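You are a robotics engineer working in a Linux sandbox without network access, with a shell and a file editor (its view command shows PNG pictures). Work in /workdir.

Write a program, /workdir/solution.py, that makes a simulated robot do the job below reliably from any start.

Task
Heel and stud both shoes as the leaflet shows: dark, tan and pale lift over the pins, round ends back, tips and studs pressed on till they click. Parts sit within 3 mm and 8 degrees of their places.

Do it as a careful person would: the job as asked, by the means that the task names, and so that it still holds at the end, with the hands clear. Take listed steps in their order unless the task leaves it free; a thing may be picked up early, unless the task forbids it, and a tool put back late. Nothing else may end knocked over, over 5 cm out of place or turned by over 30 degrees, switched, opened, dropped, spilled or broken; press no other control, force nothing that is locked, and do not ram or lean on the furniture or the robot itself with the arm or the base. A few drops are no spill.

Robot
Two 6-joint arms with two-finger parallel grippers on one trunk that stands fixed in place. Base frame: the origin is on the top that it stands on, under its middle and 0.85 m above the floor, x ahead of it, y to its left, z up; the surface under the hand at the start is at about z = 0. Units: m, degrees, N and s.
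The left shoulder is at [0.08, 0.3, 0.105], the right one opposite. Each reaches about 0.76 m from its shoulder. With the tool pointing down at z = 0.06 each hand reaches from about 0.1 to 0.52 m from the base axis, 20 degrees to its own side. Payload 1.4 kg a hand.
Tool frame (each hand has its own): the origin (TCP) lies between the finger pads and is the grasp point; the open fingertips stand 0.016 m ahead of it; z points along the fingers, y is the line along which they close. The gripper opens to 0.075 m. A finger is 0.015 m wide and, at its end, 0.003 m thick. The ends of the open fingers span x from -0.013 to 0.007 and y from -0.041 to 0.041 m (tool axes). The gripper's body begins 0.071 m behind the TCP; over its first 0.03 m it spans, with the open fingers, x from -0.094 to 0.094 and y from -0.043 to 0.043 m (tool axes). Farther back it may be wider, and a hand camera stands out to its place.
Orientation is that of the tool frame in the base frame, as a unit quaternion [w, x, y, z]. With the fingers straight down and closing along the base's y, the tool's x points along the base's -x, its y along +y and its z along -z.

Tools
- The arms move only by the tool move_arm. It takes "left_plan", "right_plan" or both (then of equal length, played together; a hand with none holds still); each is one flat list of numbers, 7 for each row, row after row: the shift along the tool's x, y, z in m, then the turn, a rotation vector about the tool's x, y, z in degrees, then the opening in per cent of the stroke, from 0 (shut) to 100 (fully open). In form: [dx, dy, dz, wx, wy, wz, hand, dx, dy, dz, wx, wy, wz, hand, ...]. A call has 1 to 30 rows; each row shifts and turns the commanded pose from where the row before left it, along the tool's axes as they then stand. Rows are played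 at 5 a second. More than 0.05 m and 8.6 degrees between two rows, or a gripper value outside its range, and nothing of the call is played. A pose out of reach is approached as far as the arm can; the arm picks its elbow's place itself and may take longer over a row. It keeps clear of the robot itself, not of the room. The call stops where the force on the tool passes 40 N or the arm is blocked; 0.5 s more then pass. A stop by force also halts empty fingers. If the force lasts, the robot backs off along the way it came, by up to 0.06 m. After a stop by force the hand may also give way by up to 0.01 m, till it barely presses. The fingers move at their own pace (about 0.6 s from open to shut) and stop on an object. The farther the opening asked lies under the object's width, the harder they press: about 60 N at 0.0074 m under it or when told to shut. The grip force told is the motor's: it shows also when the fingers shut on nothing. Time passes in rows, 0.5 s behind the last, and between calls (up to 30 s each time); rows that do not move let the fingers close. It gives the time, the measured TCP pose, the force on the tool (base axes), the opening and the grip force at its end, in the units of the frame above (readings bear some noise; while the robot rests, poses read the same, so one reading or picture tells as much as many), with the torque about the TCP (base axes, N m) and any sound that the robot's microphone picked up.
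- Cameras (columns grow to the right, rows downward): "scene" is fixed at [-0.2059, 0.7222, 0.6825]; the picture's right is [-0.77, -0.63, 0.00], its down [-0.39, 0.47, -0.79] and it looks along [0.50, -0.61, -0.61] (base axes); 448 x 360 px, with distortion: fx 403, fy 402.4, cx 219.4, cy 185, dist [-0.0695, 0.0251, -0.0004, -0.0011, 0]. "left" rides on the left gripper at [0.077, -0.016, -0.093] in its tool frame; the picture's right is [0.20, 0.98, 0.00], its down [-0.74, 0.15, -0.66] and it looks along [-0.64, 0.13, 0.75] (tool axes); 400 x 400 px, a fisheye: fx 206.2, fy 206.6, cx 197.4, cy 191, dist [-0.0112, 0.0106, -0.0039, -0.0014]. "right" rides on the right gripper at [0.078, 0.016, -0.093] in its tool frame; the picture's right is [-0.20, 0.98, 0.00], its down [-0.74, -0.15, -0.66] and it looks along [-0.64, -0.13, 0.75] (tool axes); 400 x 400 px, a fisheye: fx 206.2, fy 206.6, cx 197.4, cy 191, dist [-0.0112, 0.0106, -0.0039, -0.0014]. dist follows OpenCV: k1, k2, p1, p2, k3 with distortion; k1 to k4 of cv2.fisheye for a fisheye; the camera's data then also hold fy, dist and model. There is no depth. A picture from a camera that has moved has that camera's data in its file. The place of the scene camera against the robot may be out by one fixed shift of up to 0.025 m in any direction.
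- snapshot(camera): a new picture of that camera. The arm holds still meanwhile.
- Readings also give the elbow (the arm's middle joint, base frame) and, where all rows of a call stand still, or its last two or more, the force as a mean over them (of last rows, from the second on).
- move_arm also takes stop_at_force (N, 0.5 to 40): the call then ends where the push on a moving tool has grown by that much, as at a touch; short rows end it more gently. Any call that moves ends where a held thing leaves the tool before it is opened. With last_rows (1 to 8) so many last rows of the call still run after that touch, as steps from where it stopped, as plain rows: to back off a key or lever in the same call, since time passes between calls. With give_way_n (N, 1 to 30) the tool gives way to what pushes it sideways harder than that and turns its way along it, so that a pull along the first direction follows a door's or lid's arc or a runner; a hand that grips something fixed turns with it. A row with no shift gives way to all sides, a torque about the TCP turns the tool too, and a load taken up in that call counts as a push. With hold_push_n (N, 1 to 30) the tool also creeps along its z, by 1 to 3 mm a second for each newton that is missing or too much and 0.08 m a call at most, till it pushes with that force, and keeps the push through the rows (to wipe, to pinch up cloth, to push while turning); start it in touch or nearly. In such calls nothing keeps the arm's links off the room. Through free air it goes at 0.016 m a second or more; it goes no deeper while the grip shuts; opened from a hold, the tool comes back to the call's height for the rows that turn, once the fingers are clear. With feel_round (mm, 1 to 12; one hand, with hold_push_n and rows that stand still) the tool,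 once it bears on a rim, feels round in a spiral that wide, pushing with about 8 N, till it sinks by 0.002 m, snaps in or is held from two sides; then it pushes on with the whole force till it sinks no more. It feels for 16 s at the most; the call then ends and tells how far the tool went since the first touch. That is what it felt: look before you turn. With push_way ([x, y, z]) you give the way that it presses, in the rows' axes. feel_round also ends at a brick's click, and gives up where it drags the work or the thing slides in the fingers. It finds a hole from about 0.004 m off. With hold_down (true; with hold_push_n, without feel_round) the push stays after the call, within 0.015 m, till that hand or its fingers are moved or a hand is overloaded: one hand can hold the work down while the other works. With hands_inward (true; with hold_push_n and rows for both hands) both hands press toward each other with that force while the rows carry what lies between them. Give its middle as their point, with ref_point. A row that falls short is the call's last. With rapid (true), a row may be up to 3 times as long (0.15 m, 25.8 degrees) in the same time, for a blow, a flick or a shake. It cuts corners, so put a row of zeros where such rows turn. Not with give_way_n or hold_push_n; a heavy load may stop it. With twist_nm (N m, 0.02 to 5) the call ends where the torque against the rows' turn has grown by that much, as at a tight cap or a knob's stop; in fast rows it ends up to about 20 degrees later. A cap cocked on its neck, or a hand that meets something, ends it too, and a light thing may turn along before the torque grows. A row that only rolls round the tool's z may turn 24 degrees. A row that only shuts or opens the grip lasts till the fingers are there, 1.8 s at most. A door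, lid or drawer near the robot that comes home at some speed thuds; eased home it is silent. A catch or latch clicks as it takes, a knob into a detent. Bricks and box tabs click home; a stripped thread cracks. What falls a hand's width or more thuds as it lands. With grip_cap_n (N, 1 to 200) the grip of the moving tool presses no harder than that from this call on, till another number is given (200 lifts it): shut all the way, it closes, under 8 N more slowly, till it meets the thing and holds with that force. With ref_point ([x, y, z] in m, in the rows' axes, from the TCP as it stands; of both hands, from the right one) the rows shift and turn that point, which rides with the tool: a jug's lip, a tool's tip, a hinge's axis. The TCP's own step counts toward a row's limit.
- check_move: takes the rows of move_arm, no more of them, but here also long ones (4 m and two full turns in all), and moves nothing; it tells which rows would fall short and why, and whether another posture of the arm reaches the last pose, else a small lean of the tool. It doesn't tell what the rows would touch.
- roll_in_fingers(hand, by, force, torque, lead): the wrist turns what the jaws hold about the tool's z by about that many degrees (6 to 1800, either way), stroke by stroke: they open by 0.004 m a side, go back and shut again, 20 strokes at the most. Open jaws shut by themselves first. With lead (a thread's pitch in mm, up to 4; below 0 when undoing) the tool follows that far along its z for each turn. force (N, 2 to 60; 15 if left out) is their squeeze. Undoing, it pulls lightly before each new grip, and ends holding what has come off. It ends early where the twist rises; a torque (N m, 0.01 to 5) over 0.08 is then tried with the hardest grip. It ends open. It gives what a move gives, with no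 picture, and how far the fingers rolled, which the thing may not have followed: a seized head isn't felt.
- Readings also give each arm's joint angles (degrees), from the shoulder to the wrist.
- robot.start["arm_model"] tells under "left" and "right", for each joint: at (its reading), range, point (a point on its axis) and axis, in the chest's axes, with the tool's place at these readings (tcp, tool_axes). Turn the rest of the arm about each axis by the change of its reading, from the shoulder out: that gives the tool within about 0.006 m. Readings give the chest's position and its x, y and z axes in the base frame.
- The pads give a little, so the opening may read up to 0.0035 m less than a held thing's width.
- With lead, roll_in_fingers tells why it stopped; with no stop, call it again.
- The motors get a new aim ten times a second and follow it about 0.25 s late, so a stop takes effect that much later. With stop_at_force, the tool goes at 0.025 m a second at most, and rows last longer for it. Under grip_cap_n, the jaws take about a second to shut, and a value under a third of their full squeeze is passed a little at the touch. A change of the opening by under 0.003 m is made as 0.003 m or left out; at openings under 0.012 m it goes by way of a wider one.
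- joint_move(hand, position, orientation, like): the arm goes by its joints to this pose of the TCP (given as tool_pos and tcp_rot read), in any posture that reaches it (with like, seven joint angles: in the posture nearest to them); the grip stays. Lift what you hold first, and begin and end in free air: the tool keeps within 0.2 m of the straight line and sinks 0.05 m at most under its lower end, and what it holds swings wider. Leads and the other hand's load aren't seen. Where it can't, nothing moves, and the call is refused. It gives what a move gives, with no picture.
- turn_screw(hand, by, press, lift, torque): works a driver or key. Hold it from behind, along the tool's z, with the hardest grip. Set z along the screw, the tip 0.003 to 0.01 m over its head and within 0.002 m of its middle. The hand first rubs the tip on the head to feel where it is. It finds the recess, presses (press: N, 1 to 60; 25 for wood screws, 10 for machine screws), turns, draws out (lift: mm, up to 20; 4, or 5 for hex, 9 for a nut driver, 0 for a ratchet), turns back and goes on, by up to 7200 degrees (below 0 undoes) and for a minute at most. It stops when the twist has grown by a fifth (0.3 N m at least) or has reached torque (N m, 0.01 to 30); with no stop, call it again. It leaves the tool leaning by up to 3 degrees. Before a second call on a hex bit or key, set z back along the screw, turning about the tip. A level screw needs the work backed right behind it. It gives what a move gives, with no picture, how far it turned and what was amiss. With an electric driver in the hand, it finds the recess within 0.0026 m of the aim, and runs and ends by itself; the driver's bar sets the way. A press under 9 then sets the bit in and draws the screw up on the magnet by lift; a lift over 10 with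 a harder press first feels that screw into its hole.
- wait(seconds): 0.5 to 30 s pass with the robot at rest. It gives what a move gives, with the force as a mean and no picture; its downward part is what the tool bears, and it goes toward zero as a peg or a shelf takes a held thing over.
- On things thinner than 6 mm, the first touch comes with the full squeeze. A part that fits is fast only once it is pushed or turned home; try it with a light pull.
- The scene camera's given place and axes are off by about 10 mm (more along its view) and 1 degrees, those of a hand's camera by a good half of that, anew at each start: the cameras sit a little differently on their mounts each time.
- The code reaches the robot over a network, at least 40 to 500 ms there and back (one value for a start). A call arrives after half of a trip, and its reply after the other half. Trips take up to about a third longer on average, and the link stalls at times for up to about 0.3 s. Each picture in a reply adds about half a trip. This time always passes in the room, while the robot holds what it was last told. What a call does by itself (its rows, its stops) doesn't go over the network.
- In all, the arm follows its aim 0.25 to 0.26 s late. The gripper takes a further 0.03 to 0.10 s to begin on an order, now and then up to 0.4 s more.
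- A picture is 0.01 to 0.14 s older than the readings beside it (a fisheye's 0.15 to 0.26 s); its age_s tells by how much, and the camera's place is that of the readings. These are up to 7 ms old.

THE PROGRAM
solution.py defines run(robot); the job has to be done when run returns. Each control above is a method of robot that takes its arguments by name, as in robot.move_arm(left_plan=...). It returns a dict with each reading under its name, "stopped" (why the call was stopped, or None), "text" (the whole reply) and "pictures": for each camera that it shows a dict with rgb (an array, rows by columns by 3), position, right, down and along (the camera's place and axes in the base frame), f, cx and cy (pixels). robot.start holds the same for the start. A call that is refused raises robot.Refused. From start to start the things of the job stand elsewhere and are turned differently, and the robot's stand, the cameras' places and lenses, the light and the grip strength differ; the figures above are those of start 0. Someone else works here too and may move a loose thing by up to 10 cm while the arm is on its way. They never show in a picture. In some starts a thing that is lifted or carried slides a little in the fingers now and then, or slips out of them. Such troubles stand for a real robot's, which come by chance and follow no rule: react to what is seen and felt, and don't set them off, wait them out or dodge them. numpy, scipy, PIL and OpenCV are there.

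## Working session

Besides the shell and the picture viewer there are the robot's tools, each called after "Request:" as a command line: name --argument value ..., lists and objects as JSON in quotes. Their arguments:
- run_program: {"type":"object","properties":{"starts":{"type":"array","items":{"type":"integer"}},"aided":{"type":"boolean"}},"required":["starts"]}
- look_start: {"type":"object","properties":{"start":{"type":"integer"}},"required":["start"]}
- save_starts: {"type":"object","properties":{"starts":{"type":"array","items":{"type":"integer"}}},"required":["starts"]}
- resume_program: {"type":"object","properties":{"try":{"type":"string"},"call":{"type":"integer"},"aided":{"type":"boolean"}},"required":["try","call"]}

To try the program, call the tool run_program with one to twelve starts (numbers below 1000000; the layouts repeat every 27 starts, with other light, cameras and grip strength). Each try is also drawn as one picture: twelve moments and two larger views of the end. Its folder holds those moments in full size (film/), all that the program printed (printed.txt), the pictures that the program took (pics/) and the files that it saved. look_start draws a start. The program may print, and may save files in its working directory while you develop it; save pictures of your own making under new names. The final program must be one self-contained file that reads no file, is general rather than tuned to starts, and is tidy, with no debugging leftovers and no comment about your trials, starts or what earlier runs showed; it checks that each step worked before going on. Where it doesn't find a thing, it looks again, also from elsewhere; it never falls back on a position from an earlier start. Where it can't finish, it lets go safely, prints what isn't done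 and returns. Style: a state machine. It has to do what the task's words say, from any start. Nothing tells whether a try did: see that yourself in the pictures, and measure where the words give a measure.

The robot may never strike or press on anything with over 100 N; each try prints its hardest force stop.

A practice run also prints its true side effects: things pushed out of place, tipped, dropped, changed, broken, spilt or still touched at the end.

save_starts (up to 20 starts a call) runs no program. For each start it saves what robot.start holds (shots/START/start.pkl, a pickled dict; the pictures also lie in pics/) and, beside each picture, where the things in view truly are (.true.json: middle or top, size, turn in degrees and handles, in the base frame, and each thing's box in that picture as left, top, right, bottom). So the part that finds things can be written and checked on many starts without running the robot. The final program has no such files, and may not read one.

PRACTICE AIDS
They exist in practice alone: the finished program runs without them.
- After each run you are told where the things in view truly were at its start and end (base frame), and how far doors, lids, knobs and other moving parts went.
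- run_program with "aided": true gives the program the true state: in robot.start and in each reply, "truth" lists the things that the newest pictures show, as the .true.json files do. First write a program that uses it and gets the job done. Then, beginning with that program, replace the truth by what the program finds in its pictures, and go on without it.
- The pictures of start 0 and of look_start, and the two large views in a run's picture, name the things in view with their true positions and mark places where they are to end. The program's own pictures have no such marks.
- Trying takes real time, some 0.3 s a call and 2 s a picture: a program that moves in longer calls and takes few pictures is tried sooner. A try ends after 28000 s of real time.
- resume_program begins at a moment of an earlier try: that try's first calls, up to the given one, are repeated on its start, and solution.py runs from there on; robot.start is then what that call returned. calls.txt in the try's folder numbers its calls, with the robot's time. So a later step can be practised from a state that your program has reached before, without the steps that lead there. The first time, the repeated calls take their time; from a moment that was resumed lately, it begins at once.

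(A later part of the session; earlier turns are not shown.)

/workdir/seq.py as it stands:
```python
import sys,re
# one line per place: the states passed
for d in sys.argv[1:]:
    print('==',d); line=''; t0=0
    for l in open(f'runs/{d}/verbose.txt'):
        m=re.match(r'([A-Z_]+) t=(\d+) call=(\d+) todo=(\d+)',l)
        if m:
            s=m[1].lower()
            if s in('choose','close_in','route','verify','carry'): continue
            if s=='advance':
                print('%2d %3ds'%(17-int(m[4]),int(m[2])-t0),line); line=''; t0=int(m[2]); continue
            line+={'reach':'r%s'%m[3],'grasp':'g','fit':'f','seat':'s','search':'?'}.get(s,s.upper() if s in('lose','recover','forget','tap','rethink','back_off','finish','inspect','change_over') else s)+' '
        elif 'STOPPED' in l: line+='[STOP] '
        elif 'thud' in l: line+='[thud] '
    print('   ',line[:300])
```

Request:
run_program --starts '[87,83,91,100,85,89,99,84,82,93,95,104]' --aided true

```text
start 87: the program ran to its end; ended at 1225 s after 834 calls; force stops 0; side effects: none; picture: runs/031_start87/film.png
truly, at the start (base frame, m): shoe jack middle [0.279, 0.045, 0.07], turned -92.0 degrees; dark heel lift middle [0.239, 0.28, 0.013], turned -144.0 degrees; tan heel lift middle [0.36, 0.363, 0.013], turned -90.0 degrees; pale heel lift middle [0.445, 0.363, 0.013], turned -90.0 degrees; dark heel lift middle [0.359, 0.268, 0.013], turned -90.0 degrees; tan heel lift middle [0.444, 0.268, 0.013], turned -90.0 degrees; pale heel lift middle [0.235, 0.471, 0.013], turned 140.0 degrees; rubber heel tip middle [0.317, 0.458, 0.013], turned -90.0 degrees; sole stud middle [0.27, -0.247, 0.02], turned -90.0 degrees; sole stud middle [0.301, -0.278, 0.016], turned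 89.0 degrees; sole stud middle [0.408, -0.373, 0.008], turned 126.0 degrees; rubber heel tip middle [0.415, 0.453, 0.013], turned 4.0 degrees; sole stud middle [0.315, -0.41, 0.008], turned 153.0 degrees; sole stud middle [0.396, -0.322, 0.008], turned 62.0 degrees; sole stud middle [0.357, -0.405, 0.008], turned 21.0 degrees; sole stud middle [0.376, -0.154, 0.008], turned -42.0 degrees
truly, at the end (base frame, m): shoe jack middle [0.279, 0.045, 0.07], turned -92.0 degrees; dark heel lift middle [0.186, -0.051, 0.11], turned -92.0 degrees; tan heel lift middle [0.188, -0.051, 0.12], turned -92.0 degrees; pale heel lift middle [0.197, 0.148, 0.13], turned -92.0 degrees; dark heel lift middle [0.194, 0.148, 0.11], turned -92.0 degrees; tan heel lift middle [0.196, 0.148, 0.12], turned -92.0 degrees; pale heel lift middle [0.189, -0.051, 0.13], turned -92.0 degrees; rubber heel tip middle [0.189, -0.052, 0.14], turned -92.0 degrees; sole stud middle [0.306, 0.123, 0.137], turned -36.0 degrees; sole stud middle [0.34, -0.076, 0.137], turned -167.0 degrees; rubber heel tip middle [0.197, 0.148, 0.14], turned -92.0 degrees; sole stud middle [0.308, 0.165, 0.137], turned 132.0 degrees; stud board middle [0.304, -0.272, 0.009], turned -90.0 degrees; heel board middle [0.36, 0.363, 0.004], turned -90.0 degrees; eyelet press ram middle [0.37, -0.48, 0.109], slid to -0.0 (shut 0.0, open 0.022); eyelet press lever middle [0.345, -0.48, 0.299], turned to -0.0 degrees (shut 0.0, open 50.0)
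truly, parts that move: parcel scale tare button slides from 0 (shut) to 2 (open) mm: -0 at the start, -0 to -0 on the way, -0 at the end; eyelet press ram slides from 0 (shut) to 22 (open) mm: -0 at the start, -0 to -0 on the way, -0 at the end; label printer power switch turns from -7 (shut) to 7 (open) degrees: -7 at the start, -7 to -7 on the way, -7 at the end; work table second drawer slides from 0 (shut) to 296 (open) mm: 0 at the start, 0 to 0 on the way, 0 at the end; work table third drawer slides from 0 (shut) to 296 (open) mm: 0 at the start, 0 to 0 on the way, 0 at the end; eyelet press lever turns from 0 (shut) to 50 (open) degrees: -0 at the start, -0 to -0 on the way, -0 at the end; label printer print button slides from 0 (shut) to 2 (open) mm: -0 at the start, -0 to -0 on the way, -0 at the end
Both shoes are heeled and studded.
real 2094 robot 1225 cpu 155 {'rethink': 2, 'forget': 1, 'grasp': 27, 'turn': 10, 'fit': 20, 'tap': 2, 'lose': 1, 'recover': 1, 'change_over': 1}

start 83: the program ran to its end; ended at 1093 s after 739 calls; force stops 0; side effects: label printer switch is still touched; picture: runs/031_start83/film.png
truly, at the start (base frame, m): shoe jack middle [0.278, 0.057, 0.07], turned -87.0 degrees; dark heel lift middle [0.174, 0.373, 0.005], turned -152.0 degrees; tan heel lift middle [0.361, 0.363, 0.013], turned -90.0 degrees; pale heel lift middle [0.446, 0.363, 0.013], turned -90.0 degrees; dark heel lift middle [0.36, 0.268, 0.013], turned -90.0 degrees; tan heel lift middle [0.445, 0.268, 0.013], turned -90.0 degrees; pale heel lift middle [0.278, 0.268, 0.013], turned -90.0 degrees; rubber heel tip middle [0.317, 0.458, 0.013], turned -90.0 degrees; sole stud middle [0.201, -0.213, 0.008], turned -152.0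 degrees; sole stud middle [0.303, -0.252, 0.017], turned -89.0 degrees; sole stud middle [0.303, -0.208, 0.017], turned 94.0 degrees; sole stud middle [0.42, -0.327, 0.008], turned 107.0 degrees; rubber heel tip middle [0.407, 0.458, 0.013], turned -90.0 degrees; sole stud middle [0.407, -0.356, 0.008], turned -153.0 degrees; sole stud middle [0.218, -0.15, 0.008], turned 126.0 degrees; sole stud middle [0.317, -0.41, 0.01], turned -7.0 degrees
truly, at the end (base frame, m): shoe jack middle [0.278, 0.056, 0.07], turned -87.0 degrees; dark heel lift middle [0.194, -0.047, 0.11], turned -87.0 degrees; tan heel lift middle [0.195, -0.047, 0.12], turned -87.0 degrees; pale heel lift middle [0.187, 0.152, 0.13], turned -87.0 degrees; tan heel lift middle [0.186, 0.152, 0.12], turned -87.0 degrees; pale heel lift middle [0.196, -0.047, 0.13], turned -87.0 degrees; rubber heel tip middle [0.197, -0.047, 0.14], turned -87.0 degrees; sole stud middle [0.348, -0.022, 0.137], turned 107.0 degrees; sole stud middle [0.34, 0.141, 0.137], turned -59.0 degrees; sole stud middle [0.303, -0.208, 0.017], turned 94.0 degrees; rubber heel tip middle [0.188, 0.152, 0.14], turned -88.0 degrees; sole stud middle [0.306, -0.021, 0.137], turned -117.0 degrees; sole stud middle [0.298, 0.136, 0.138], turned 110.0 degrees; sole stud middle [0.317, -0.41, 0.01], turned -7.0 degrees; sole stud middle [0.296, 0.178, 0.137], turned 48.0 degrees; label printer power switch middle [0.599, -0.2, 0.073], turned to -6.8 degrees (shut -7.0, open 7.0)
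truly, parts that move: eyelet press ram slides from 0 (shut) to 22 (open) mm: -0 at the start, -0 to -0 on the way, -0 at the end; label printer power switch turns from -7 (shut) to 7 (open) degrees: -7 at the start, -7 to -6.7 on the way, -6.8 at the end; label printer print button slides from 0 (shut) to 2 (open) mm: -0 at the start, -0 to -0 on the way, -0 at the end
Not done: stud on the right shoe, stud on the right shoe
real 2145 robot 1093 cpu 286 {'search': 17, 'rethink': 6, 'forget': 2, 'grasp': 21, 'turn': 7, 'fit': 15, 'tap': 5, 'recover': 32, 'change_over': 3}

start 91: the program ran to its end; ended at 1110 s after 796 calls; force stops 0; side effects: none; picture: runs/031_start91/film.png
truly, at the start (base frame, m): shoe jack middle [0.232, 0.044, 0.07], turned -89.0 degrees; dark heel lift middle [0.195, 0.372, 0.013], turned -58.0 degrees; tan heel lift middle [0.31, 0.363, 0.013], turned -90.0 degrees; pale heel lift middle [0.395, 0.363, 0.013], turned -90.0 degrees; dark heel lift middle [0.309, 0.268, 0.013], turned -90.0 degrees; tan heel lift middle [0.389, 0.29, 0.013], turned -176.0 degrees; pale heel lift middle [0.228, 0.268, 0.013], turned -90.0 degrees; rubber heel tip middle [0.193, 0.472, 0.013], turned 173.0 degrees; sole stud middle [0.172, -0.169, 0.008], turned -126.0 degrees; sole stud middle [0.265, -0.278, 0.016], turned -50.0 degrees; sole stud middle [0.328, -0.25, 0.016], turned 28.0 degrees; rubber heel tip middle [0.37, 0.473, 0.013], turned 55.0 degrees; sole stud middle [0.379, -0.387, 0.008], turned 31.0 degrees; sole stud middle [0.295, -0.138, 0.008], turned -95.0 degrees; sole stud middle [0.364, -0.175, 0.008], turned 102.0 degrees; sole stud middle [0.315, -0.409, 0.01], turned 180.0 degrees
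truly, at the end (base frame, m): shoe jack middle [0.231, 0.044, 0.07], turned -89.0 degrees; dark heel lift middle [0.145, -0.059, 0.11], turned -89.0 degrees; tan heel lift middle [0.146, -0.058, 0.12], turned -90.0 degrees; pale heel lift middle [0.147, -0.059, 0.13], turned -89.0 degrees; dark heel lift middle [0.141, 0.142, 0.11], turned -89.0 degrees; tan heel lift middle [0.142, 0.142, 0.12], turned -88.0 degrees; pale heel lift middle [0.143, 0.141, 0.13], turned -89.0 degrees; rubber heel tip middle [0.148, -0.058, 0.14], turned -89.0 degrees; sole stud middle [0.3, -0.073, 0.137], turned 71.0 degrees; sole stud middle [0.299, -0.037, 0.137], turned 146.0 degrees; sole stud middle [0.254, 0.123, 0.137], turned 22.0 degrees; sole stud middle [0.253, 0.165, 0.137], turned 78.0 degrees; rubber heel tip middle [0.144, 0.142, 0.14], turned -89.0 degrees; sole stud middle [0.296, 0.127, 0.137], turned 110.0 degrees; sole stud middle [0.257, -0.035, 0.137], turned -44.0 degrees; sole stud middle [0.295, 0.163, 0.137], turned 137.0 degrees
truly, parts that move: label printer print button slides from 0 (shut) to 2 (open) mm: -0 at the start, -0 to -0 on the way, -0 at the end; eyelet press ram slides from 0 (shut) to 22 (open) mm: -0 at the start, -0 to -0 on the way, -0 at the end
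Both shoes are heeled and studded.
real 2004 robot 1110 cpu 191 {'search': 6, 'rethink': 3, 'back_off': 1, 'forget': 1, 'grasp': 26, 'turn': 10, 'fit': 16, 'tap': 3, 'recover': 4, 'change_over': 1}

start 100: the program ran to its end; ended at 991 s after 772 calls; force stops 0; side effects: none; picture: runs/031_start100/film.png
truly, at the start (base frame, m): shoe jack middle [0.285, 0.058, 0.07], turned -90.0 degrees; dark heel lift middle [0.184, 0.291, 0.005], turned 131.0 degrees; tan heel lift middle [0.244, 0.471, 0.013], turned -73.0 degrees; pale heel lift middle [0.446, 0.394, 0.013], turned -34.0 degrees; dark heel lift middle [0.359, 0.268, 0.013], turned -90.0 degrees; tan heel lift middle [0.442, 0.287, 0.013], turned 78.0 degrees; pale heel lift middle [0.284, 0.25, 0.013], turned -3.0 degrees; rubber heel tip middle [0.282, 0.359, 0.013], turned -15.0 degrees; sole stud middle [0.188, -0.16, 0.008], turned -99.0 degrees; sole stud middle [0.209, -0.217, 0.008], turned 38.0 degrees; sole stud middle [0.285, -0.197, 0.015], turned 90.0 degrees; sole stud middle [0.37, -0.218, 0.016], turned -66.0 degrees; rubber heel tip middle [0.356, 0.394, 0.013], turned 173.0 degrees; sole stud middle [0.419, -0.154, 0.008], turned 120.0 degrees; sole stud middle [0.401, -0.3, 0.008], turned 25.0 degrees; sole stud middle [0.426, -0.365, 0.008], turned 19.0 degrees
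truly, at the end (base frame, m): shoe jack middle [0.285, 0.058, 0.07], turned -90.0 degrees; dark heel lift middle [0.197, -0.042, 0.11], turned -90.0 degrees; tan heel lift middle [0.198, -0.042, 0.12], turned -90.0 degrees; pale heel lift middle [0.199, 0.158, 0.13], turned -90.0 degrees; dark heel lift middle [0.196, 0.158, 0.11], turned -90.0 degrees; tan heel lift middle [0.197, 0.158, 0.12], turned -89.0 degrees; pale heel lift middle [0.198, -0.042, 0.13], turned -90.0 degrees; rubber heel tip middle [0.199, 0.158, 0.14], turned -89.0 degrees; sole stud middle [0.351, -0.06, 0.137], turned -40.0 degrees; sole stud middle [0.351, -0.024, 0.137], turned 102.0 degrees; sole stud middle [0.309, -0.021, 0.137], turned 127.0 degrees; sole stud middle [0.351, 0.176, 0.137], turned -22.0 degrees; rubber heel tip middle [0.199, -0.042, 0.14], turned -90.0 degrees; sole stud middle [0.309, 0.179, 0.137], turned 165.0 degrees; sole stud middle [0.351, 0.14, 0.137], turned 87.0 degrees; sole stud middle [0.309, -0.063, 0.137], turned -161.0 degrees
truly, parts that move: eyelet press ram slides from 0 (shut) to 22 (open) mm: -0 at the start, -0 to -0 on the way, -0 at the end
Both shoes are heeled and studded.
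real 1835 robot 991 cpu 140 {'search': 3, 'grasp': 25, 'turn': 8, 'fit': 16, 'tap': 4, 'lose': 1, 'recover': 5, 'change_over': 1}

start 85: the program ran to its end; ended at 964 s after 674 calls; force stops 0; side effects: none; picture: runs/031_start85/film.png
truly, at the start (base frame, m): shoe jack middle [0.231, 0.053, 0.07], turned -91.0 degrees; dark heel lift middle [0.175, 0.343, 0.011], turned 165.0 degrees; tan heel lift middle [0.311, 0.363, 0.013], turned -90.0 degrees; pale heel lift middle [0.402, 0.34, 0.013], turned -5.0 degrees; dark heel lift middle [0.31, 0.268, 0.013], turned -90.0 degrees; tan heel lift middle [0.394, 0.268, 0.013], turned -90.0 degrees; pale heel lift middle [0.228, 0.268, 0.013], turned -90.0 degrees; rubber heel tip middle [0.19, 0.462, 0.013], turned 92.0 degrees; sole stud middle [0.19, -0.173, 0.017], turned 80.0 degrees; sole stud middle [0.152, -0.229, 0.008], turned 28.0 degrees; sole stud middle [0.358, -0.199, 0.008], turned -30.0 degrees; rubber heel tip middle [0.357, 0.458, 0.013], turned -90.0 degrees; sole stud middle [0.277, -0.152, 0.009], turned -177.0 degrees; sole stud middle [0.169, -0.157, 0.008], turned -168.0 degrees; sole stud middle [0.313, -0.252, 0.015], turned -12.0 degrees; sole stud middle [0.257, -0.303, 0.017], turned -94.0 degrees
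truly, at the end (base frame, m): shoe jack middle [0.231, 0.053, 0.07], turned -91.0 degrees; dark heel lift middle [0.14, -0.046, 0.11], turned -90.0 degrees; tan heel lift middle [0.142, -0.046, 0.12], turned -91.0 degrees; pale heel lift middle [0.147, 0.154, 0.13], turned -90.0 degrees; dark heel lift middle [0.145, 0.154, 0.11], turned -90.0 degrees; tan heel lift middle [0.145, 0.154, 0.12], turned -90.0 degrees; pale heel lift middle [0.143, -0.046, 0.13], turned -91.0 degrees; rubber heel tip middle [0.147, 0.154, 0.14], turned -90.0 degrees; sole stud middle [0.189, -0.173, 0.017], turned 80.0 degrees; sole stud middle [0.152, -0.229, 0.008], turned 28.0 degrees; sole stud middle [0.298, 0.133, 0.137], turned 144.0 degrees; sole stud middle [0.299, 0.169, 0.137], turned 14.0 degrees; rubber heel tip middle [0.144, -0.046, 0.14], turned -91.0 degrees; sole stud middle [0.277, -0.152, 0.009], turned -177.0 degrees; sole stud middle [0.169, -0.157, 0.008], turned -168.0 degrees; sole stud middle [0.257, 0.173, 0.137], turned 55.0 degrees
truly, parts that move: label printer print button slides from 0 (shut) to 2 (open) mm: -0 at the start, -0 to -0 on the way, -0 at the end
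Not done: stud on the left shoe, stud on the right shoe, stud on the right shoe, stud on the right shoe, stud on the right shoe
real 1757 robot 964 cpu 149 {'search': 2, 'forget': 1, 'grasp': 15, 'turn': 36, 'fit': 16, 'tap': 1, 'recover': 32, 'change_over': 1}

start 89: the program ran to its end; ended at 953 s after 699 calls; force stops 0; side effects: none; picture: runs/031_start89/film.png
truly, at the start (base frame, m): shoe jack middle [0.235, 0.058, 0.07], turned -90.0 degrees; dark heel lift middle [0.197, 0.349, 0.013], turned 73.0 degrees; tan heel lift middle [0.31, 0.363, 0.013], turned -90.0 degrees; pale heel lift middle [0.395, 0.363, 0.013], turned -90.0 degrees; dark heel lift middle [0.309, 0.268, 0.013], turned -90.0 degrees; tan heel lift middle [0.394, 0.268, 0.013], turned -90.0 degrees; pale heel lift middle [0.228, 0.268, 0.013], turned -90.0 degrees; rubber heel tip middle [0.197, 0.476, 0.013], turned 145.0 degrees; sole stud middle [0.257, -0.214, 0.016], turned 52.0 degrees; sole stud middle [0.253, -0.298, 0.017], turned -92.0 degrees; sole stud middle [0.144, -0.266, 0.008], turned 116.0 degrees; sole stud middle [0.318, -0.391, 0.008], turned -121.0 degrees; rubber heel tip middle [0.357, 0.458, 0.013], turned -90.0 degrees; sole stud middle [0.373, -0.398, 0.008], turned -19.0 degrees; sole stud middle [0.132, -0.236, 0.008], turned -165.0 degrees; sole stud middle [0.343, -0.193, 0.008], turned -113.0 degrees
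truly, at the end (base frame, m): shoe jack middle [0.235, 0.058, 0.07], turned -90.0 degrees; tan heel lift middle [0.147, -0.042, 0.12], turned -89.0 degrees; dark heel lift middle [0.147, -0.042, 0.11], turned -89.0 degrees; pale heel lift middle [0.149, -0.042, 0.13], turned -89.0 degrees; sole stud middle [0.301, 0.14, 0.137], turned 95.0 degrees; sole stud middle [0.301, -0.06, 0.137], turned -161.0 degrees; sole stud middle [0.301, 0.176, 0.137], turned -38.0 degrees; rubber heel tip middle [0.149, -0.042, 0.14], turned -90.0 degrees; sole stud middle [0.259, 0.137, 0.137], turned 125.0 degrees; sole stud middle [0.259, 0.179, 0.137], turned -65.0 degrees; heel board middle [0.31, 0.363, 0.004], turned -90.0 degrees; stud board middle [0.255, -0.272, 0.009], turned -91.0 degrees; eyelet press ram middle [0.32, -0.48, 0.109], slid to -0.0 (shut 0.0, open 0.022); eyelet press lever middle [0.295, -0.48, 0.299], turned to -0.0 degrees (shut 0.0, open 50.0); label printer print button middle [0.54, -0.305, 0.07], slid to -0.0 (shut 0.0, open 0.002); shoe leaflet middle [0.55, 0.258, 0.133], turned -90.0 degrees
truly, parts that move: eyelet press ram slides from 0 (shut) to 22 (open) mm: -0 at the start, -0 to -0 on the way, -0 at the end; label printer print button slides from 0 (shut) to 2 (open) mm: -0 at the start, -0 to -0 on the way, -0 at the end; label printer power switch turns from -7 (shut) to 7 (open) degrees: -7 at the start, -7 to -7 on the way, -7 at the end; parcel scale tare button slides from 0 (shut) to 2 (open) mm: -0 at the start, -0 to -0 on the way, -0 at the end; eyelet press lever turns from 0 (shut) to 50 (open) degrees: -0 at the start, -0 to -0 on the way, -0 at the end
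Both shoes are heeled and studded.
real 1769 robot 953 cpu 136 {'rethink': 1, 'back_off': 1, 'forget': 1, 'grasp': 24, 'turn': 8, 'fit': 16, 'tap': 4, 'change_over': 1}

start 99: the program ran to its end; ended at 1177 s after 792 calls; force stops 0; side effects: none; picture: runs/031_start99/film.png
truly, at the start (base frame, m): shoe jack middle [0.235, 0.058, 0.07], turned -90.0 degrees; dark heel lift middle [0.189, 0.35, 0.013], turned 32.0 degrees; tan heel lift middle [0.223, 0.25, 0.013], turned -80.0 degrees; pale heel lift middle [0.395, 0.363, 0.013], turned -90.0 degrees; dark heel lift middle [0.308, 0.282, 0.013], turned 0.0 degrees; tan heel lift middle [0.39, 0.288, 0.013], turned -177.0 degrees; pale heel lift middle [0.242, 0.469, 0.013], turned -100.0 degrees; rubber heel tip middle [0.134, 0.239, 0.005], turned 176.0 degrees; sole stud middle [0.161, -0.148, 0.008], turned 144.0 degrees; sole stud middle [0.151, -0.215, 0.008], turned -59.0 degrees; sole stud middle [0.354, -0.316, 0.008], turned 107.0 degrees; rubber heel tip middle [0.329, 0.466, 0.013], turned 179.0 degrees; sole stud middle [0.385, -0.367, 0.008], turned 37.0 degrees; sole stud middle [0.369, -0.233, 0.008], turned -173.0 degrees; sole stud middle [0.318, -0.156, 0.008], turned -133.0 degrees; sole stud middle [0.262, -0.158, 0.008], turned 21.0 degrees
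truly, at the end (base frame, m): shoe jack middle [0.235, 0.058, 0.07], turned -90.0 degrees; dark heel lift middle [0.147, -0.042, 0.11], turned -90.0 degrees; tan heel lift middle [0.147, -0.042, 0.12], turned -90.0 degrees; pale heel lift middle [0.148, 0.158, 0.13], turned -90.0 degrees; dark heel lift middle [0.146, 0.157, 0.11], turned -90.0 degrees; tan heel lift middle [0.147, 0.158, 0.12], turned -90.0 degrees; pale heel lift middle [0.148, -0.042, 0.13], turned -90.0 degrees; rubber heel tip middle [0.149, -0.042, 0.14], turned -90.0 degrees; sole stud middle [0.259, -0.021, 0.137], turned -7.0 degrees; sole stud middle [0.259, -0.063, 0.137], turned -156.0 degrees; sole stud middle [0.301, -0.06, 0.137], turned -18.0 degrees; sole stud middle [0.301, 0.176, 0.137], turned 176.0 degrees; rubber heel tip middle [0.149, 0.158, 0.14], turned -90.0 degrees; sole stud middle [0.301, 0.14, 0.137], turned 116.0 degrees; sole stud middle [0.259, 0.137, 0.137], turned -114.0 degrees; sole stud middle [0.259, 0.179, 0.137], turned -97.0 degrees
Both shoes are heeled and studded.
real 2040 robot 1177 cpu 168 {'grasp': 29, 'turn': 13, 'fit': 17, 'tap': 2, 'lose': 1, 'recover': 3, 'change_over': 1}

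start 84: the program ran to its end; ended at 1271 s after 823 calls; force stops 0; side effects: none; picture: runs/031_start84/film.png
truly, at the start (base frame, m): shoe jack middle [0.235, 0.058, 0.07], turned -90.0 degrees; dark heel lift middle [0.15, 0.358, 0.009], turned -165.0 degrees; tan heel lift middle [0.308, 0.369, 0.013], turned -92.0 degrees; pale heel lift middle [0.389, 0.383, 0.013], turned -64.0 degrees; dark heel lift middle [0.303, 0.274, 0.013], turned -92.0 degrees; tan heel lift middle [0.388, 0.271, 0.013], turned -92.0 degrees; pale heel lift middle [0.227, 0.258, 0.013], turned 103.0 degrees; sole stud middle [0.221, -0.153, 0.008], turned -109.0 degrees; sole stud middle [0.157, -0.198, 0.008], turned 151.0 degrees; sole stud middle [0.26, -0.191, 0.016], turned -154.0 degrees; sole stud middle [0.22, -0.133, 0.008], turned 87.0 degrees; rubber heel tip middle [0.307, 0.466, 0.013], turned 60.0 degrees; sole stud middle [0.372, -0.153, 0.008], turned -114.0 degrees; sole stud middle [0.342, -0.328, 0.008], turned -68.0 degrees; sole stud middle [0.25, -0.353, 0.016], turned 111.0 degrees; sole stud middle [0.35, -0.244, 0.008], turned 30.0 degrees
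truly, at the end (base frame, m): shoe jack middle [0.235, 0.058, 0.07], turned -90.0 degrees; dark heel lift middle [0.147, -0.042, 0.11], turned -90.0 degrees; tan heel lift middle [0.147, -0.042, 0.12], turned -90.0 degrees; pale heel lift middle [0.149, 0.157, 0.13], turned -90.0 degrees; dark heel lift middle [0.147, 0.158, 0.11], turned -90.0 degrees; tan heel lift middle [0.148, 0.158, 0.12], turned -89.0 degrees; pale heel lift middle [0.149, -0.042, 0.13], turned -91.0 degrees; rubber heel tip middle [0.149, -0.042, 0.14], turned -89.0 degrees; sole stud middle [0.301, -0.06, 0.137], turned -21.0 degrees; sole stud middle [0.259, -0.063, 0.137], turned -24.0 degrees; sole stud middle [0.259, 0.137, 0.137], turned -70.0 degrees; sole stud middle [0.301, -0.024, 0.137], turned 45.0 degrees; rubber heel tip middle [0.149, 0.158, 0.14], turned -90.0 degrees; sole stud middle [0.301, 0.176, 0.137], turned -82.0 degrees; sole stud middle [0.301, 0.14, 0.137], turned -2.0 degrees; sole stud middle [0.259, -0.021, 0.137], turned -152.0 degrees
Both shoes are heeled and studded.
real 2202 robot 1271 cpu 200 {'rethink': 3, 'back_off': 1, 'grasp': 27, 'turn': 10, 'fit': 16, 'tap': 4, 'lose': 1, 'recover': 3, 'change_over': 1}

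start 82: the program ran to its end; ended at 911 s after 662 calls; force stops 0; side effects: none; picture: runs/031_start82/film.png
truly, at the start (base frame, m): shoe jack middle [0.234, 0.044, 0.07], turned -90.0 degrees; dark heel lift middle [0.22, 0.346, 0.013], turned 138.0 degrees; tan heel lift middle [0.311, 0.363, 0.013], turned -90.0 degrees; pale heel lift middle [0.408, 0.395, 0.013], turned 95.0 degrees; dark heel lift middle [0.309, 0.268, 0.013], turned -90.0 degrees; tan heel lift middle [0.394, 0.268, 0.013], turned -90.0 degrees; pale heel lift middle [0.228, 0.268, 0.013], turned -90.0 degrees; rubber heel tip middle [0.229, 0.462, 0.013], turned 77.0 degrees; sole stud middle [0.185, -0.285, 0.016], turned 68.0 degrees; sole stud middle [0.267, -0.299, 0.015], turned 11.0 degrees; sole stud middle [0.137, -0.188, 0.008], turned 147.0 degrees; rubber heel tip middle [0.312, 0.449, 0.013], turned 29.0 degrees; sole stud middle [0.318, -0.335, 0.016], turned 38.0 degrees; sole stud middle [0.253, -0.356, 0.016], turned 127.0 degrees; sole stud middle [0.385, -0.36, 0.008], turned -87.0 degrees; sole stud middle [0.322, -0.394, 0.008], turned -167.0 degrees
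truly, at the end (base frame, m): shoe jack middle [0.234, 0.044, 0.07], turned -90.0 degrees; dark heel lift middle [0.145, -0.056, 0.11], turned -89.0 degrees; tan heel lift middle [0.146, -0.055, 0.12], turned -90.0 degrees; pale heel lift middle [0.147, -0.055, 0.13], turned -90.0 degrees; dark heel lift middle [0.147, 0.145, 0.11], turned -90.0 degrees; tan heel lift middle [0.147, 0.144, 0.12], turned -90.0 degrees; pale heel lift middle [0.148, 0.144, 0.13], turned -90.0 degrees; rubber heel tip middle [0.148, -0.056, 0.14], turned -90.0 degrees; sole stud middle [0.3, -0.075, 0.137], turned 116.0 degrees; sole stud middle [0.259, 0.123, 0.137], turned -109.0 degrees; sole stud middle [0.3, -0.039, 0.137], turned -28.0 degrees; rubber heel tip middle [0.149, 0.144, 0.14], turned -90.0 degrees; sole stud middle [0.301, 0.161, 0.137], turned 107.0 degrees; sole stud middle [0.301, 0.125, 0.137], turned -143.0 degrees; sole stud middle [0.259, 0.165, 0.137], turned -17.0 degrees; sole stud middle [0.258, -0.035, 0.137], turned 114.0 degrees
truly, parts that move: eyelet press ram slides from 0 (shut) to 22 (open) mm: -0 at the start, -0 to -0 on the way, -0 at the end; label printer print button slides from 0 (shut) to 2 (open) mm: -0 at the start, -0 to -0 on the way, -0 at the end; work table third drawer slides from 0 (shut) to 296 (open) mm: 0 at the start, 0 to 0 on the way, 0 at the end; label printer power switch turns from -7 (shut) to 7 (open) degrees: -7 at the start, -7 to -7 on the way, -7 at the end
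Both shoes are heeled and studded.
real 1735 robot 911 cpu 143 {'rethink': 1, 'forget': 1, 'grasp': 21, 'turn': 5, 'fit': 17, 'tap': 3, 'recover': 2, 'change_over': 1}

start 93: the program ran to its end; ended at 862 s after 673 calls; force stops 0; side effects: none; picture: runs/031_start93/film.png
truly, at the start (base frame, m): shoe jack middle [0.235, 0.058, 0.07], turned -90.0 degrees; dark heel lift middle [0.143, 0.456, 0.005], turned -156.0 degrees; tan heel lift middle [0.317, 0.456, 0.013], turned 20.0 degrees; pale heel lift middle [0.396, 0.363, 0.013], turned -90.0 degrees; dark heel lift middle [0.315, 0.377, 0.013], turned 10.0 degrees; tan heel lift middle [0.389, 0.288, 0.013], turned 61.0 degrees; pale heel lift middle [0.263, 0.269, 0.013], turned -14.0 degrees; rubber heel tip middle [0.238, 0.449, 0.013], turned 178.0 degrees; sole stud middle [0.249, -0.199, 0.016], turned 25.0 degrees; sole stud middle [0.169, -0.191, 0.008], turned 177.0 degrees; sole stud middle [0.347, -0.36, 0.008], turned -143.0 degrees; rubber heel tip middle [0.231, 0.349, 0.013], turned -41.0 degrees; sole stud middle [0.29, -0.388, 0.008], turned 138.0 degrees; sole stud middle [0.227, -0.392, 0.008], turned -159.0 degrees; sole stud middle [0.187, -0.152, 0.008], turned -43.0 degrees; sole stud middle [0.271, -0.155, 0.008], turned 129.0 degrees
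truly, at the end (base frame, m): shoe jack middle [0.235, 0.058, 0.07], turned -90.0 degrees; dark heel lift middle [0.146, -0.042, 0.11], turned -90.0 degrees; tan heel lift middle [0.147, 0.158, 0.12], turned -90.0 degrees; pale heel lift middle [0.148, 0.158, 0.13], turned -89.0 degrees; dark heel lift middle [0.146, 0.158, 0.11], turned -90.0 degrees; tan heel lift middle [0.147, -0.042, 0.12], turned -90.0 degrees; pale heel lift middle [0.148, -0.042, 0.13], turned -90.0 degrees; rubber heel tip middle [0.149, -0.042, 0.14], turned -90.0 degrees; sole stud middle [0.259, 0.137, 0.137], turned 86.0 degrees; sole stud middle [0.301, -0.06, 0.137], turned -130.0 degrees; sole stud middle [0.259, -0.063, 0.137], turned -28.0 degrees; sole stud middle [0.301, 0.176, 0.137], turned -60.0 degrees; rubber heel tip middle [0.149, 0.158, 0.14], turned -91.0 degrees; sole stud middle [0.301, 0.14, 0.137], turned -93.0 degrees; sole stud middle [0.259, 0.179, 0.137], turned -35.0 degrees; sole stud middle [0.301, -0.024, 0.137], turned -84.0 degrees
truly, parts that move: label printer print button slides from 0 (shut) to 2 (open) mm: -0 at the start, -0 to -0 on the way, -0 at the end
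Both shoes are heeled and studded.
real 1655 robot 862 cpu 115 {'search': 2, 'rethink': 1, 'back_off': 2, 'grasp': 21, 'turn': 5, 'fit': 17, 'tap': 2, 'recover': 1, 'change_over': 1}

start 95: the program ran to its end; ended at 1344 s after 956 calls; force stops 0; side effects: none; picture: runs/031_start95/film.png
truly, at the start (base frame, m): shoe jack middle [0.229, 0.043, 0.07], turned -89.0 degrees; dark heel lift middle [0.187, 0.406, 0.013], turned 125.0 degrees; tan heel lift middle [0.299, 0.347, 0.013], turned -68.0 degrees; pale heel lift middle [0.184, 0.488, 0.013], turned -95.0 degrees; dark heel lift middle [0.305, 0.264, 0.013], turned -91.0 degrees; tan heel lift middle [0.39, 0.262, 0.013], turned -91.0 degrees; pale heel lift middle [0.212, 0.246, 0.013], turned 38.0 degrees; rubber heel tip middle [0.267, 0.455, 0.012], turned -91.0 degrees; sole stud middle [0.161, -0.282, 0.008], turned 11.0 degrees; sole stud middle [0.259, -0.296, 0.016], turned 83.0 degrees; sole stud middle [0.152, -0.199, 0.008], turned 42.0 degrees; sole stud middle [0.351, -0.246, 0.009], turned 89.0 degrees; rubber heel tip middle [0.34, 0.439, 0.013], turned 101.0 degrees; sole stud middle [0.366, -0.146, 0.008], turned 17.0 degrees; sole stud middle [0.259, -0.405, 0.008], turned 126.0 degrees; sole stud middle [0.35, -0.377, 0.008], turned -116.0 degrees
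truly, at the end (base frame, m): shoe jack middle [0.229, 0.043, 0.07], turned -89.0 degrees; pale heel lift middle [0.144, -0.059, 0.13], turned -88.0 degrees; dark heel lift middle [0.142, -0.059, 0.11], turned -89.0 degrees; tan heel lift middle [0.144, -0.058, 0.12], turned -88.0 degrees; rubber heel tip middle [0.145, -0.059, 0.14], turned -89.0 degrees; sole stud middle [0.251, 0.123, 0.137], turned 167.0 degrees; sole stud middle [0.292, 0.163, 0.137], turned 50.0 degrees; sole stud middle [0.293, 0.127, 0.137], turned -38.0 degrees; sole stud middle [0.25, 0.165, 0.137], turned -55.0 degrees; heel board middle [0.308, 0.359, 0.004], turned -91.0 degrees; stud board middle [0.262, -0.271, 0.009], turned -90.0 degrees; eyelet press ram middle [0.32, -0.48, 0.109], slid to -0.0 (shut 0.0, open 0.022); eyelet press lever middle [0.295, -0.48, 0.299], turned to -0.0 degrees (shut 0.0, open 50.0); label printer print button middle [0.54, -0.305, 0.07], slid to -0.0 (shut 0.0, open 0.002); shoe leaflet middle [0.55, 0.258, 0.133], turned -90.0 degrees; label printer power switch middle [0.54, -0.21, 0.073], turned to -7.0 degrees (shut -7.0, open 7.0)
truly, parts that move: eyelet press ram slides from 0 (shut) to 22 (open) mm: -0 at the start, -0 to -0 on the way, -0 at the end; parcel scale tare button slides from 0 (shut) to 2 (open) mm: -0 at the start, -0 to -0 on the way, -0 at the end; label printer power switch turns from -7 (shut) to 7 (open) degrees: -7 at the start, -7 to -7 on the way, -7 at the end; work table third drawer slides from 0 (shut) to 296 (open) mm: 0 at the start, 0 to 0 on the way, 0 at the end; eyelet press lever turns from 0 (shut) to 50 (open) degrees: -0 at the start, -0 to -0 on the way, -0 at the end; label printer print button slides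 from 0 (shut) to 2 (open) mm: -0 at the start, -0 to -0 on the way, -0 at the end
Both shoes are heeled and studded.
real 2417 robot 1344 cpu 247 {'search': 3, 'rethink': 3, 'grasp': 30, 'turn': 14, 'fit': 21, 'tap': 4, 'lose': 1, 'recover': 7, 'change_over': 1}

start 104: the program ran to its end; ended at 1310 s after 763 calls; force stops 0; side effects: none; picture: runs/031_start104/film.png
truly, at the start (base frame, m): shoe jack middle [0.235, 0.058, 0.07], turned -90.0 degrees; dark heel lift middle [0.192, 0.399, 0.013], turned -2.0 degrees; tan heel lift middle [0.311, 0.363, 0.013], turned -90.0 degrees; pale heel lift middle [0.395, 0.363, 0.013], turned -90.0 degrees; dark heel lift middle [0.309, 0.268, 0.013], turned -90.0 degrees; tan heel lift middle [0.394, 0.268, 0.013], turned -90.0 degrees; pale heel lift middle [0.228, 0.268, 0.013], turned -90.0 degrees; rubber heel tip middle [0.281, 0.433, 0.013], turned -12.0 degrees; sole stud middle [0.254, -0.266, 0.016], turned -26.0 degrees; sole stud middle [0.189, -0.277, 0.017], turned -94.0 degrees; sole stud middle [0.369, -0.396, 0.008], turned -48.0 degrees; rubber heel tip middle [0.357, 0.458, 0.013], turned -90.0 degrees; sole stud middle [0.159, -0.408, 0.008], turned 80.0 degrees; sole stud middle [0.362, -0.283, 0.008], turned -34.0 degrees; sole stud middle [0.357, -0.221, 0.008], turned 60.0 degrees; label printer print button middle [0.54, -0.305, 0.07], slid to -0.0 (shut 0.0, open 0.002)
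truly, at the end (base frame, m): shoe jack middle [0.235, 0.058, 0.07], turned -90.0 degrees; dark heel lift middle [0.146, 0.158, 0.11], turned -88.0 degrees; tan heel lift middle [0.147, -0.042, 0.12], turned -90.0 degrees; pale heel lift middle [0.148, 0.158, 0.13], turned -89.0 degrees; dark heel lift middle [0.146, -0.042, 0.11], turned -90.0 degrees; tan heel lift middle [0.148, 0.158, 0.12], turned -89.0 degrees; pale heel lift middle [0.148, -0.042, 0.13], turned -90.0 degrees; rubber heel tip middle [0.149, 0.158, 0.14], turned -90.0 degrees; sole stud middle [0.301, -0.024, 0.137], turned 42.0 degrees; sole stud middle [0.301, 0.14, 0.137], turned 89.0 degrees; sole stud middle [0.259, -0.063, 0.137], turned 132.0 degrees; sole stud middle [0.301, 0.176, 0.137], turned 21.0 degrees; rubber heel tip middle [0.149, -0.042, 0.14], turned -90.0 degrees; sole stud middle [0.259, 0.179, 0.137], turned 44.0 degrees; sole stud middle [0.259, 0.137, 0.137], turned -114.0 degrees; sole stud middle [0.259, -0.021, 0.137], turned -81.0 degrees
truly, parts that move: label printer print button slides from 0 (shut) to 2 (open) mm: -0 at the start, -0 to -0 on the way, -0 at the end; label printer power switch turns from -7 (shut) to 7 (open) degrees: -7 at the start, -7 to -7 on the way, -7 at the end; eyelet press ram slides from 0 (shut) to 22 (open) mm: -0 at the start, -0 to -0 on the way, -0 at the end
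Both shoes are heeled and studded.
real 2256 robot 1310 cpu 140 {'forget': 1, 'grasp': 24, 'turn': 8, 'fit': 21, 'tap': 2, 'recover': 3, 'change_over': 1}
```

```bash
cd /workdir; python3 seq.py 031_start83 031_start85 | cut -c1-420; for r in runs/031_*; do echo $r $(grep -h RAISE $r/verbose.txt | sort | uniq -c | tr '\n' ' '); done
```

```text
== 031_start83
 1  56s calibrate survey r16 g f s 
 2  59s r45 g turn r64 g f s 
 3  31s r89 g f s 
 4  31s r118 g f s 
 5  31s r142 g f s 
 6  35s r171 g f s 
 7  45s r202 g f miss f s 
 8  54s r240 g turn r259 g f s 
 9 100s CHANGE_OVER calibrate survey r308 g f s [STOP] TAP 
10  61s r348 g f s TAP 
11  85s r387 g turn r406 g f s TAP 
12  45s r452 g f s 
13 141s r484 RETHINK r488 RETHINK r492 g turn r518 g turn r541 RETHINK r545 g f s TAP 
14 134s r582 FORGET r588 g turn r613 g turn r632 RETHINK r636 g f s [STOP] TAP 
    r681 RETHINK r685 RETHINK r689 FORGET r695 RECOVER r698 RECOVER ? RECOVER r701 RECOVER ? RECOVER ? RECOVER r706 RECOVER ? RECOVER ? RECOVER r710 RECOVER ? RECOVER ? RECOVER r714 RECOVER ? RECOVER ? r717 RECOVER ? ? r719 RECOVER ? RECOVER ? RECOVER r723 RECOVER ? RECOVER ? RECOVER r727 RECOVER ? RECO
== 031_start85
 1  68s calibrate survey r19 g f s 
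 2  92s r44 g turn r65 FORGET ? ? r77 g f s 
 3  35s r100 g f s 
 4  33s r123 g f s 
 5  36s r146 g f s 
 6  33s r171 g f s 
 7 161s r194 g f s miss f miss calibrate f s miss f s miss turn r279 g f s 
 8  79s r304 g turn r323 g f miss f s 
 9  87s CHANGE_OVER calibrate survey r387 g f s 
10  68s r413 g f s [STOP] TAP 
11  52s r458 g f s 
    r489 g turn RECOVER turn RECOVER turn RECOVER turn RECOVER turn RECOVER turn RECOVER turn RECOVER turn RECOVER turn RECOVER turn RECOVER turn RECOVER turn RECOVER turn RECOVER turn RECOVER turn RECOVER turn RECOVER turn RECOVER turn RECOVER turn RECOVER turn RECOVER turn RECOVER turn RECOVER turn RE
runs/031_start100 4 RAISE no clear way 1 RAISE stopped in row 4 (right hand): the arm was blocked (hand on something outside); the commanded pose is now the measured one 1 RAISE stopped in row 5 (left hand): the held thing left the tool; the commanded pose is now the measured one
runs/031_start104 3 RAISE fell short
runs/031_start82 1 RAISE fell short 1 RAISE no clear way
runs/031_start83 38 RAISE no clear way 2 RAISE stopped in row 4 (right hand): the arm was blocked (hand on something outside); the commanded pose is now the measured one
runs/031_start84 2 RAISE fell short 1 RAISE stopped in row 3 (right hand): the held thing left the tool; the commanded pose is now the measured one
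runs/031_start85 33 RAISE fell short 1 RAISE stopped in row 4 (right hand): the arm was blocked; the commanded pose is now the measured one
runs/031_start87 1 RAISE stopped in row 5 (left hand): the held thing left the tool; the commanded pose is now the measured one
runs/031_start89 1 RAISE stopped in row 4 (right hand): the arm was blocked (hand on something outside); the commanded pose is now the measured one
runs/031_start91 4 RAISE no clear way
runs/031_start93 1 RAISE no clear way 1 RAISE stopped in row 4 (right hand): the arm was blocked (hand on something outside); the commanded pose is now the measured one
runs/031_start95 1 RAISE fell short 5 RAISE no clear way 1 RAISE stopped in row 1 (right hand): the held thing left the tool; the commanded pose is now the measured one 4 RAISE stopped in row 4 (right hand): the arm was blocked (hand on something outside); the commanded pose is now the measured one
runs/031_start99 1 RAISE fell short 1 RAISE no clear way 1 RAISE stopped in row 8 (left hand): the held thing left the tool; the commanded pose is now the measured one
```

```bash
cd /workdir && cat lg.sh calls.py tmp/replay.py; ./lg.sh 031_start85 485 520 200 | head -50
```

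```text
#!/bin/bash
# lg.sh run from to : compact log between calls
awk -v a=$2 -v b=$3 '/^[A-Z_]+ t=/{split($3,c,"=");n=c[2]+0} n>=a&&n<=b' runs/$1/verbose.txt | grep -v "stock\|^CHOOSE\|^CLOSE_IN\|^ROUTE" | sed -E 's/ +/ /g; s/\[ /[/g; s/ todo=[0-9]+//; s/\(the readings.*//; s/; the commanded.*//' | cut -c1-${4:-150}
import pickle,sys,re,numpy as np
np.set_printoptions(precision=0,suppress=True,linewidth=200)
L=pickle.load(open(f'runs/{sys.argv[1]}/log.pkl','rb'))
for n in range(int(sys.argv[2]),int(sys.argv[3])+1):
    name,kw,r=L[n]; s='left' if 'left' in str(list(kw)+[kw.get('hand')]) else 'right'
    if name=='snapshot': continue
    if not isinstance(r,dict): print(n,name,r[:150]); continue
    t=r.get('text',''); extra=' '.join(l for l in t.split('\n') if re.search(r'short|meet|row \d|stopped',l))[:int(sys.argv[4]) if len(sys.argv)>4 else 200]
    if s+'_tool_pos' in r: print(n,name[:5],len(kw.get(s+'_plan',[]))//7,np.array(r[s+'_tool_pos'])*1000,np.delete(r[s+'_joint angles'],2),np.array(r[s+'_force']),'%.0f'%(r[s+'_opening']*1000),extra)
    else: print(n,name,extra or t[:60])
# job=replay(run,call): replays a recorded run with the run's own source; NS holds that source's names; setup(NS) may patch it
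exec(open('/workdir/tmp/c.py').read())
import os
class End(BaseException): pass
def unstrip(r):
    r=dict(r)
    if r.get('pictures'): r['pictures']={k:dict(p,rgb=cv2.imdecode(p['rgb'],-1)) for k,p in r['pictures'].items()}
    return r
class Replay:
    class Refused(Exception): pass
    def __init__(s,run,upto): s.log=pickle.load(open(run+'/log.pkl','rb')); s.start=unstrip(s.log[0][2]); s.n=0; s.upto=upto; s.truth=s.start.get('truth') or []; s.clock=0
    def __getattr__(s,name):
        def call(**kw):
            if s.n+1>min(s.upto,len(s.log)-1): raise End()
            s.n+=1
            if s.log[s.n][0]!=name: print('diverged at',s.n,name,s.log[s.n][0]); raise End()
            r=s.log[s.n][2]
            if isinstance(r,str): raise s.Refused(r)
            s.truth=r.get('truth') or s.truth
            return unstrip(r)
        return call
def replay(run,upto=10**9,setup=None):
    global NS
    run=run if '/' in run else '/workdir/runs/'+run
    src=open(run+'/solution.py').read(); NS={'__name__':'old'}
    exec(compile(src.split('# ======== practice hook')[0],'old.py','exec'),NS)
    if 'def SETUP' in src: exec(src[src.index('def SETUP'):],NS)
    if setup: setup(NS)
    job=NS['JOB']=NS['Job'](Replay(run,upto))
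    try: NS.get('SETUP',id)(job); job.run()
    except End: pass
    except Exception as e: print('crash',repr(e))
    return job
def renew(o,memo=None):
    """Turn objects of the run's source into objects of the present one."""
    memo={} if memo is None else memo
    if id(o) in memo: return memo[id(o)]
    for k in 'DARK TAN PALE TIP STUD'.split():
        if o is NS[k]: return globals()[k]
    if isinstance(o,(list,tuple)): return type(o)(renew(x,memo) for x in o)
    if isinstance(o,Exception): return o
    if type(o).__module__=='old':
        n=memo[id(o)]=object.__new__(globals()[type(o).__name__]); n.__dict__.update({k:renew(v,memo) for k,v in o.__dict__.items()}); return n
    return o
def why(b,T,opening,but,floor=-1):
    q=b.arm.belief.joints(T)
    if q is None: return print('  unreachable')
    g=b.gaps(q,opening,but,floor=floor); c,r=Hand.balls(opening,b.arm.chain.sign); print('  q',q,'cost %.0f'%b.cost(T,opening,but,floor))
    for k in np.argsort(g)[:3]:
        if g[k]>0: break
        if k<len(c):
            p=apply(T,c[k:k+1]); print('  ball',c[k],'at',p[0],'gap %.1f'%g[k],'things %.1f'%b.distance(p,but)[0],'beside',b.ground.beside(p)[:,0])
        else: print('  extra',k-len(c),g[k])
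def map_picture(b,name='tmp/a.png',scale=1.5):
    f=b.ground.fields; im=np.zeros(f.shape[1:]+(3,),np.uint8); im[:]=(90,140,190)
    for k,c in enumerate([(230,230,230),(0,200,255),(255,120,0),(0,0,255),(200,0,200)]): im[f[k]<0]=c
    if b.ground.press is not None: im[b.ground.from_press(b.ground.points.reshape(-1,3)).reshape(f.shape[1:])<0]=(0,120,0)
    for p in b.parts: cv2.polylines(im,[b.ground.cells(apply(p.T,p.shape.rim))[:,::-1].astype(np.int32)],True,(0,0,0))
    im=im[::-1,::-1][60:400]; im=cv2.resize(im[:,30:380] if b.arm.chain.sign>0 else im[:,380:730],None,fx=scale,fy=scale,interpolation=0)
    if name: cv2.imwrite('/workdir/'+name,im)
    return im
def harvest(run):
    """Records of every look: picture call, final pose, state, held part and truth in the arm's frame."""
    recs=[]
    def setup(N):
        look=N['Arm'].look
        def close():
            if recs and 'pose' not in recs[-1]:
                r=recs[-1]; job=N['JOB']; w=job.work; v=r.pop('view'); J=w.belief.thing(Belief.JACK)
                r.update(pose=v.pose,free=np.packbits(v.free),mount=w.belief.mount(),J=J,held=w.held,tool=w.arm.tool,shape=w.part and w.part.shape.name,T=w.part and w.part.T,todo=len(job.todo),side=w.arm.side,opening=w.arm.opening)
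        def new(s,*a):
            close(); v=look(s,*a); f=sys._getframe(1); names=[]
            while f: names.append(f.f_code.co_name); f=f.f_back
            recs.append(dict(run=run,n=s.robot.n,view=v,by=names[0],state=names[names.index('run')-1],truth=s.robot.truth,pic=s.robot.log[s.robot.n][2]['pictures'][s.side])); return v
        N['Arm'].look=new
        play=N['Arm'].play
        N['Arm'].play=lambda s,*a,**k:(close(),play(s,*a,**k))[1]
    replay(run,setup=setup); recs=[r for r in recs if 'pose' in r]
    pickle.dump(recs,open(f'/workdir/runs/{run}/looks.pkl','wb')); return recs
def looks(*runs):
    out=[]
    for run in runs:
        f=f'/workdir/runs/{run}/looks.pkl'; out+=pickle.load(open(f,'rb')) if os.path.exists(f) else harvest(run)
    return out
def view_of(r):
    v=View(dict(r['pic'],rgb=cv2.imdecode(r['pic']['rgb'],-1))); v.pose=r['pose']; v.free=np.unpackbits(r['free']).reshape(v.free.shape)>0; return v
def truths(r,word=''):
    G=r['J']@inv(jack_true(int(r['run'].split('start')[1])))
    return [(x['name'],apply(G,np.array(x['centre'])*1000),x['tilt'],x['yaw']+90+bearing(G[:3,0])) for x in r['truth'] if word in x['name']]
VERIFY t=744 call=488
 jack True 0.94/32/h1/s1.2 #489
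 in_place True o36 #489 | err [1.4 0.7 -0.4] tilt 0/0
ADVANCE t=744 call=489
REACH t=744 call=489
 plan stud [270.3 -301.3 17. ] 37:-4/35
 plan stud [270.3 -301.3 17. ] 39:-4/20
 plan stud [270.3 -301.3 17. ] 44:8/35
 plan stud [270.3 -301.3 17. ] 44:344/35
 locate True o36 #497 [269.8 -302.7 16.7] off [1.7 1.1 55.9] | err [1.5 1.4 -0.3] tilt 90/90
 locate True o32 #499 [269.2 -302.4 17.6] off [-0.9 -0.1 16.2] | err [0.6 1.8 0.6] tilt 90/90
 settle 17.6 -> 17.0 board -46
 locate True o26 #501 [269.7 -302.7 17.1] off [-2.2 0.2 -0.7] | err [1.3 1.5 0. ] tilt 90/90
 locate True o24 #503 [269.8 -302.6 17.1] off [-0.3 0.8 -0.7] | err [1.4 1.6 0.1] tilt 90/90
GRASP t=760 call=503
 measure True o17 #506 open 17.2 [3.6 -0.1 11.1] slant -54
TURN t=764 call=506
 ways ['7:[398.9 -294.2 19.5] t42', '7:[401.6 -305.7 19.5] t42']
 RAISE fell short
RECOVER t=767 call=509
 measure True o17 #511 open 17.2 [3.6 -0.1 11.2] slant -54
TURN t=768 call=511
 ways ['7:[398.9 -294.2 19.5] t42', '7:[401.6 -305.6 19.5] t42']
 RAISE fell short
RECOVER t=771 call=514
 measure True o17 #516 open 17.2 [3.7 -0.1 11.1] slant -54
TURN t=772 call=516
 ways ['7:[398.9 -294.3 19.5] t42', '7:[401.6 -305.6 19.5] t42']
 RAISE fell short
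RECOVER t=780 call=519
 measure True o17 #521 open 17.0 [3.6 -0.1 11.2] slant -53
```

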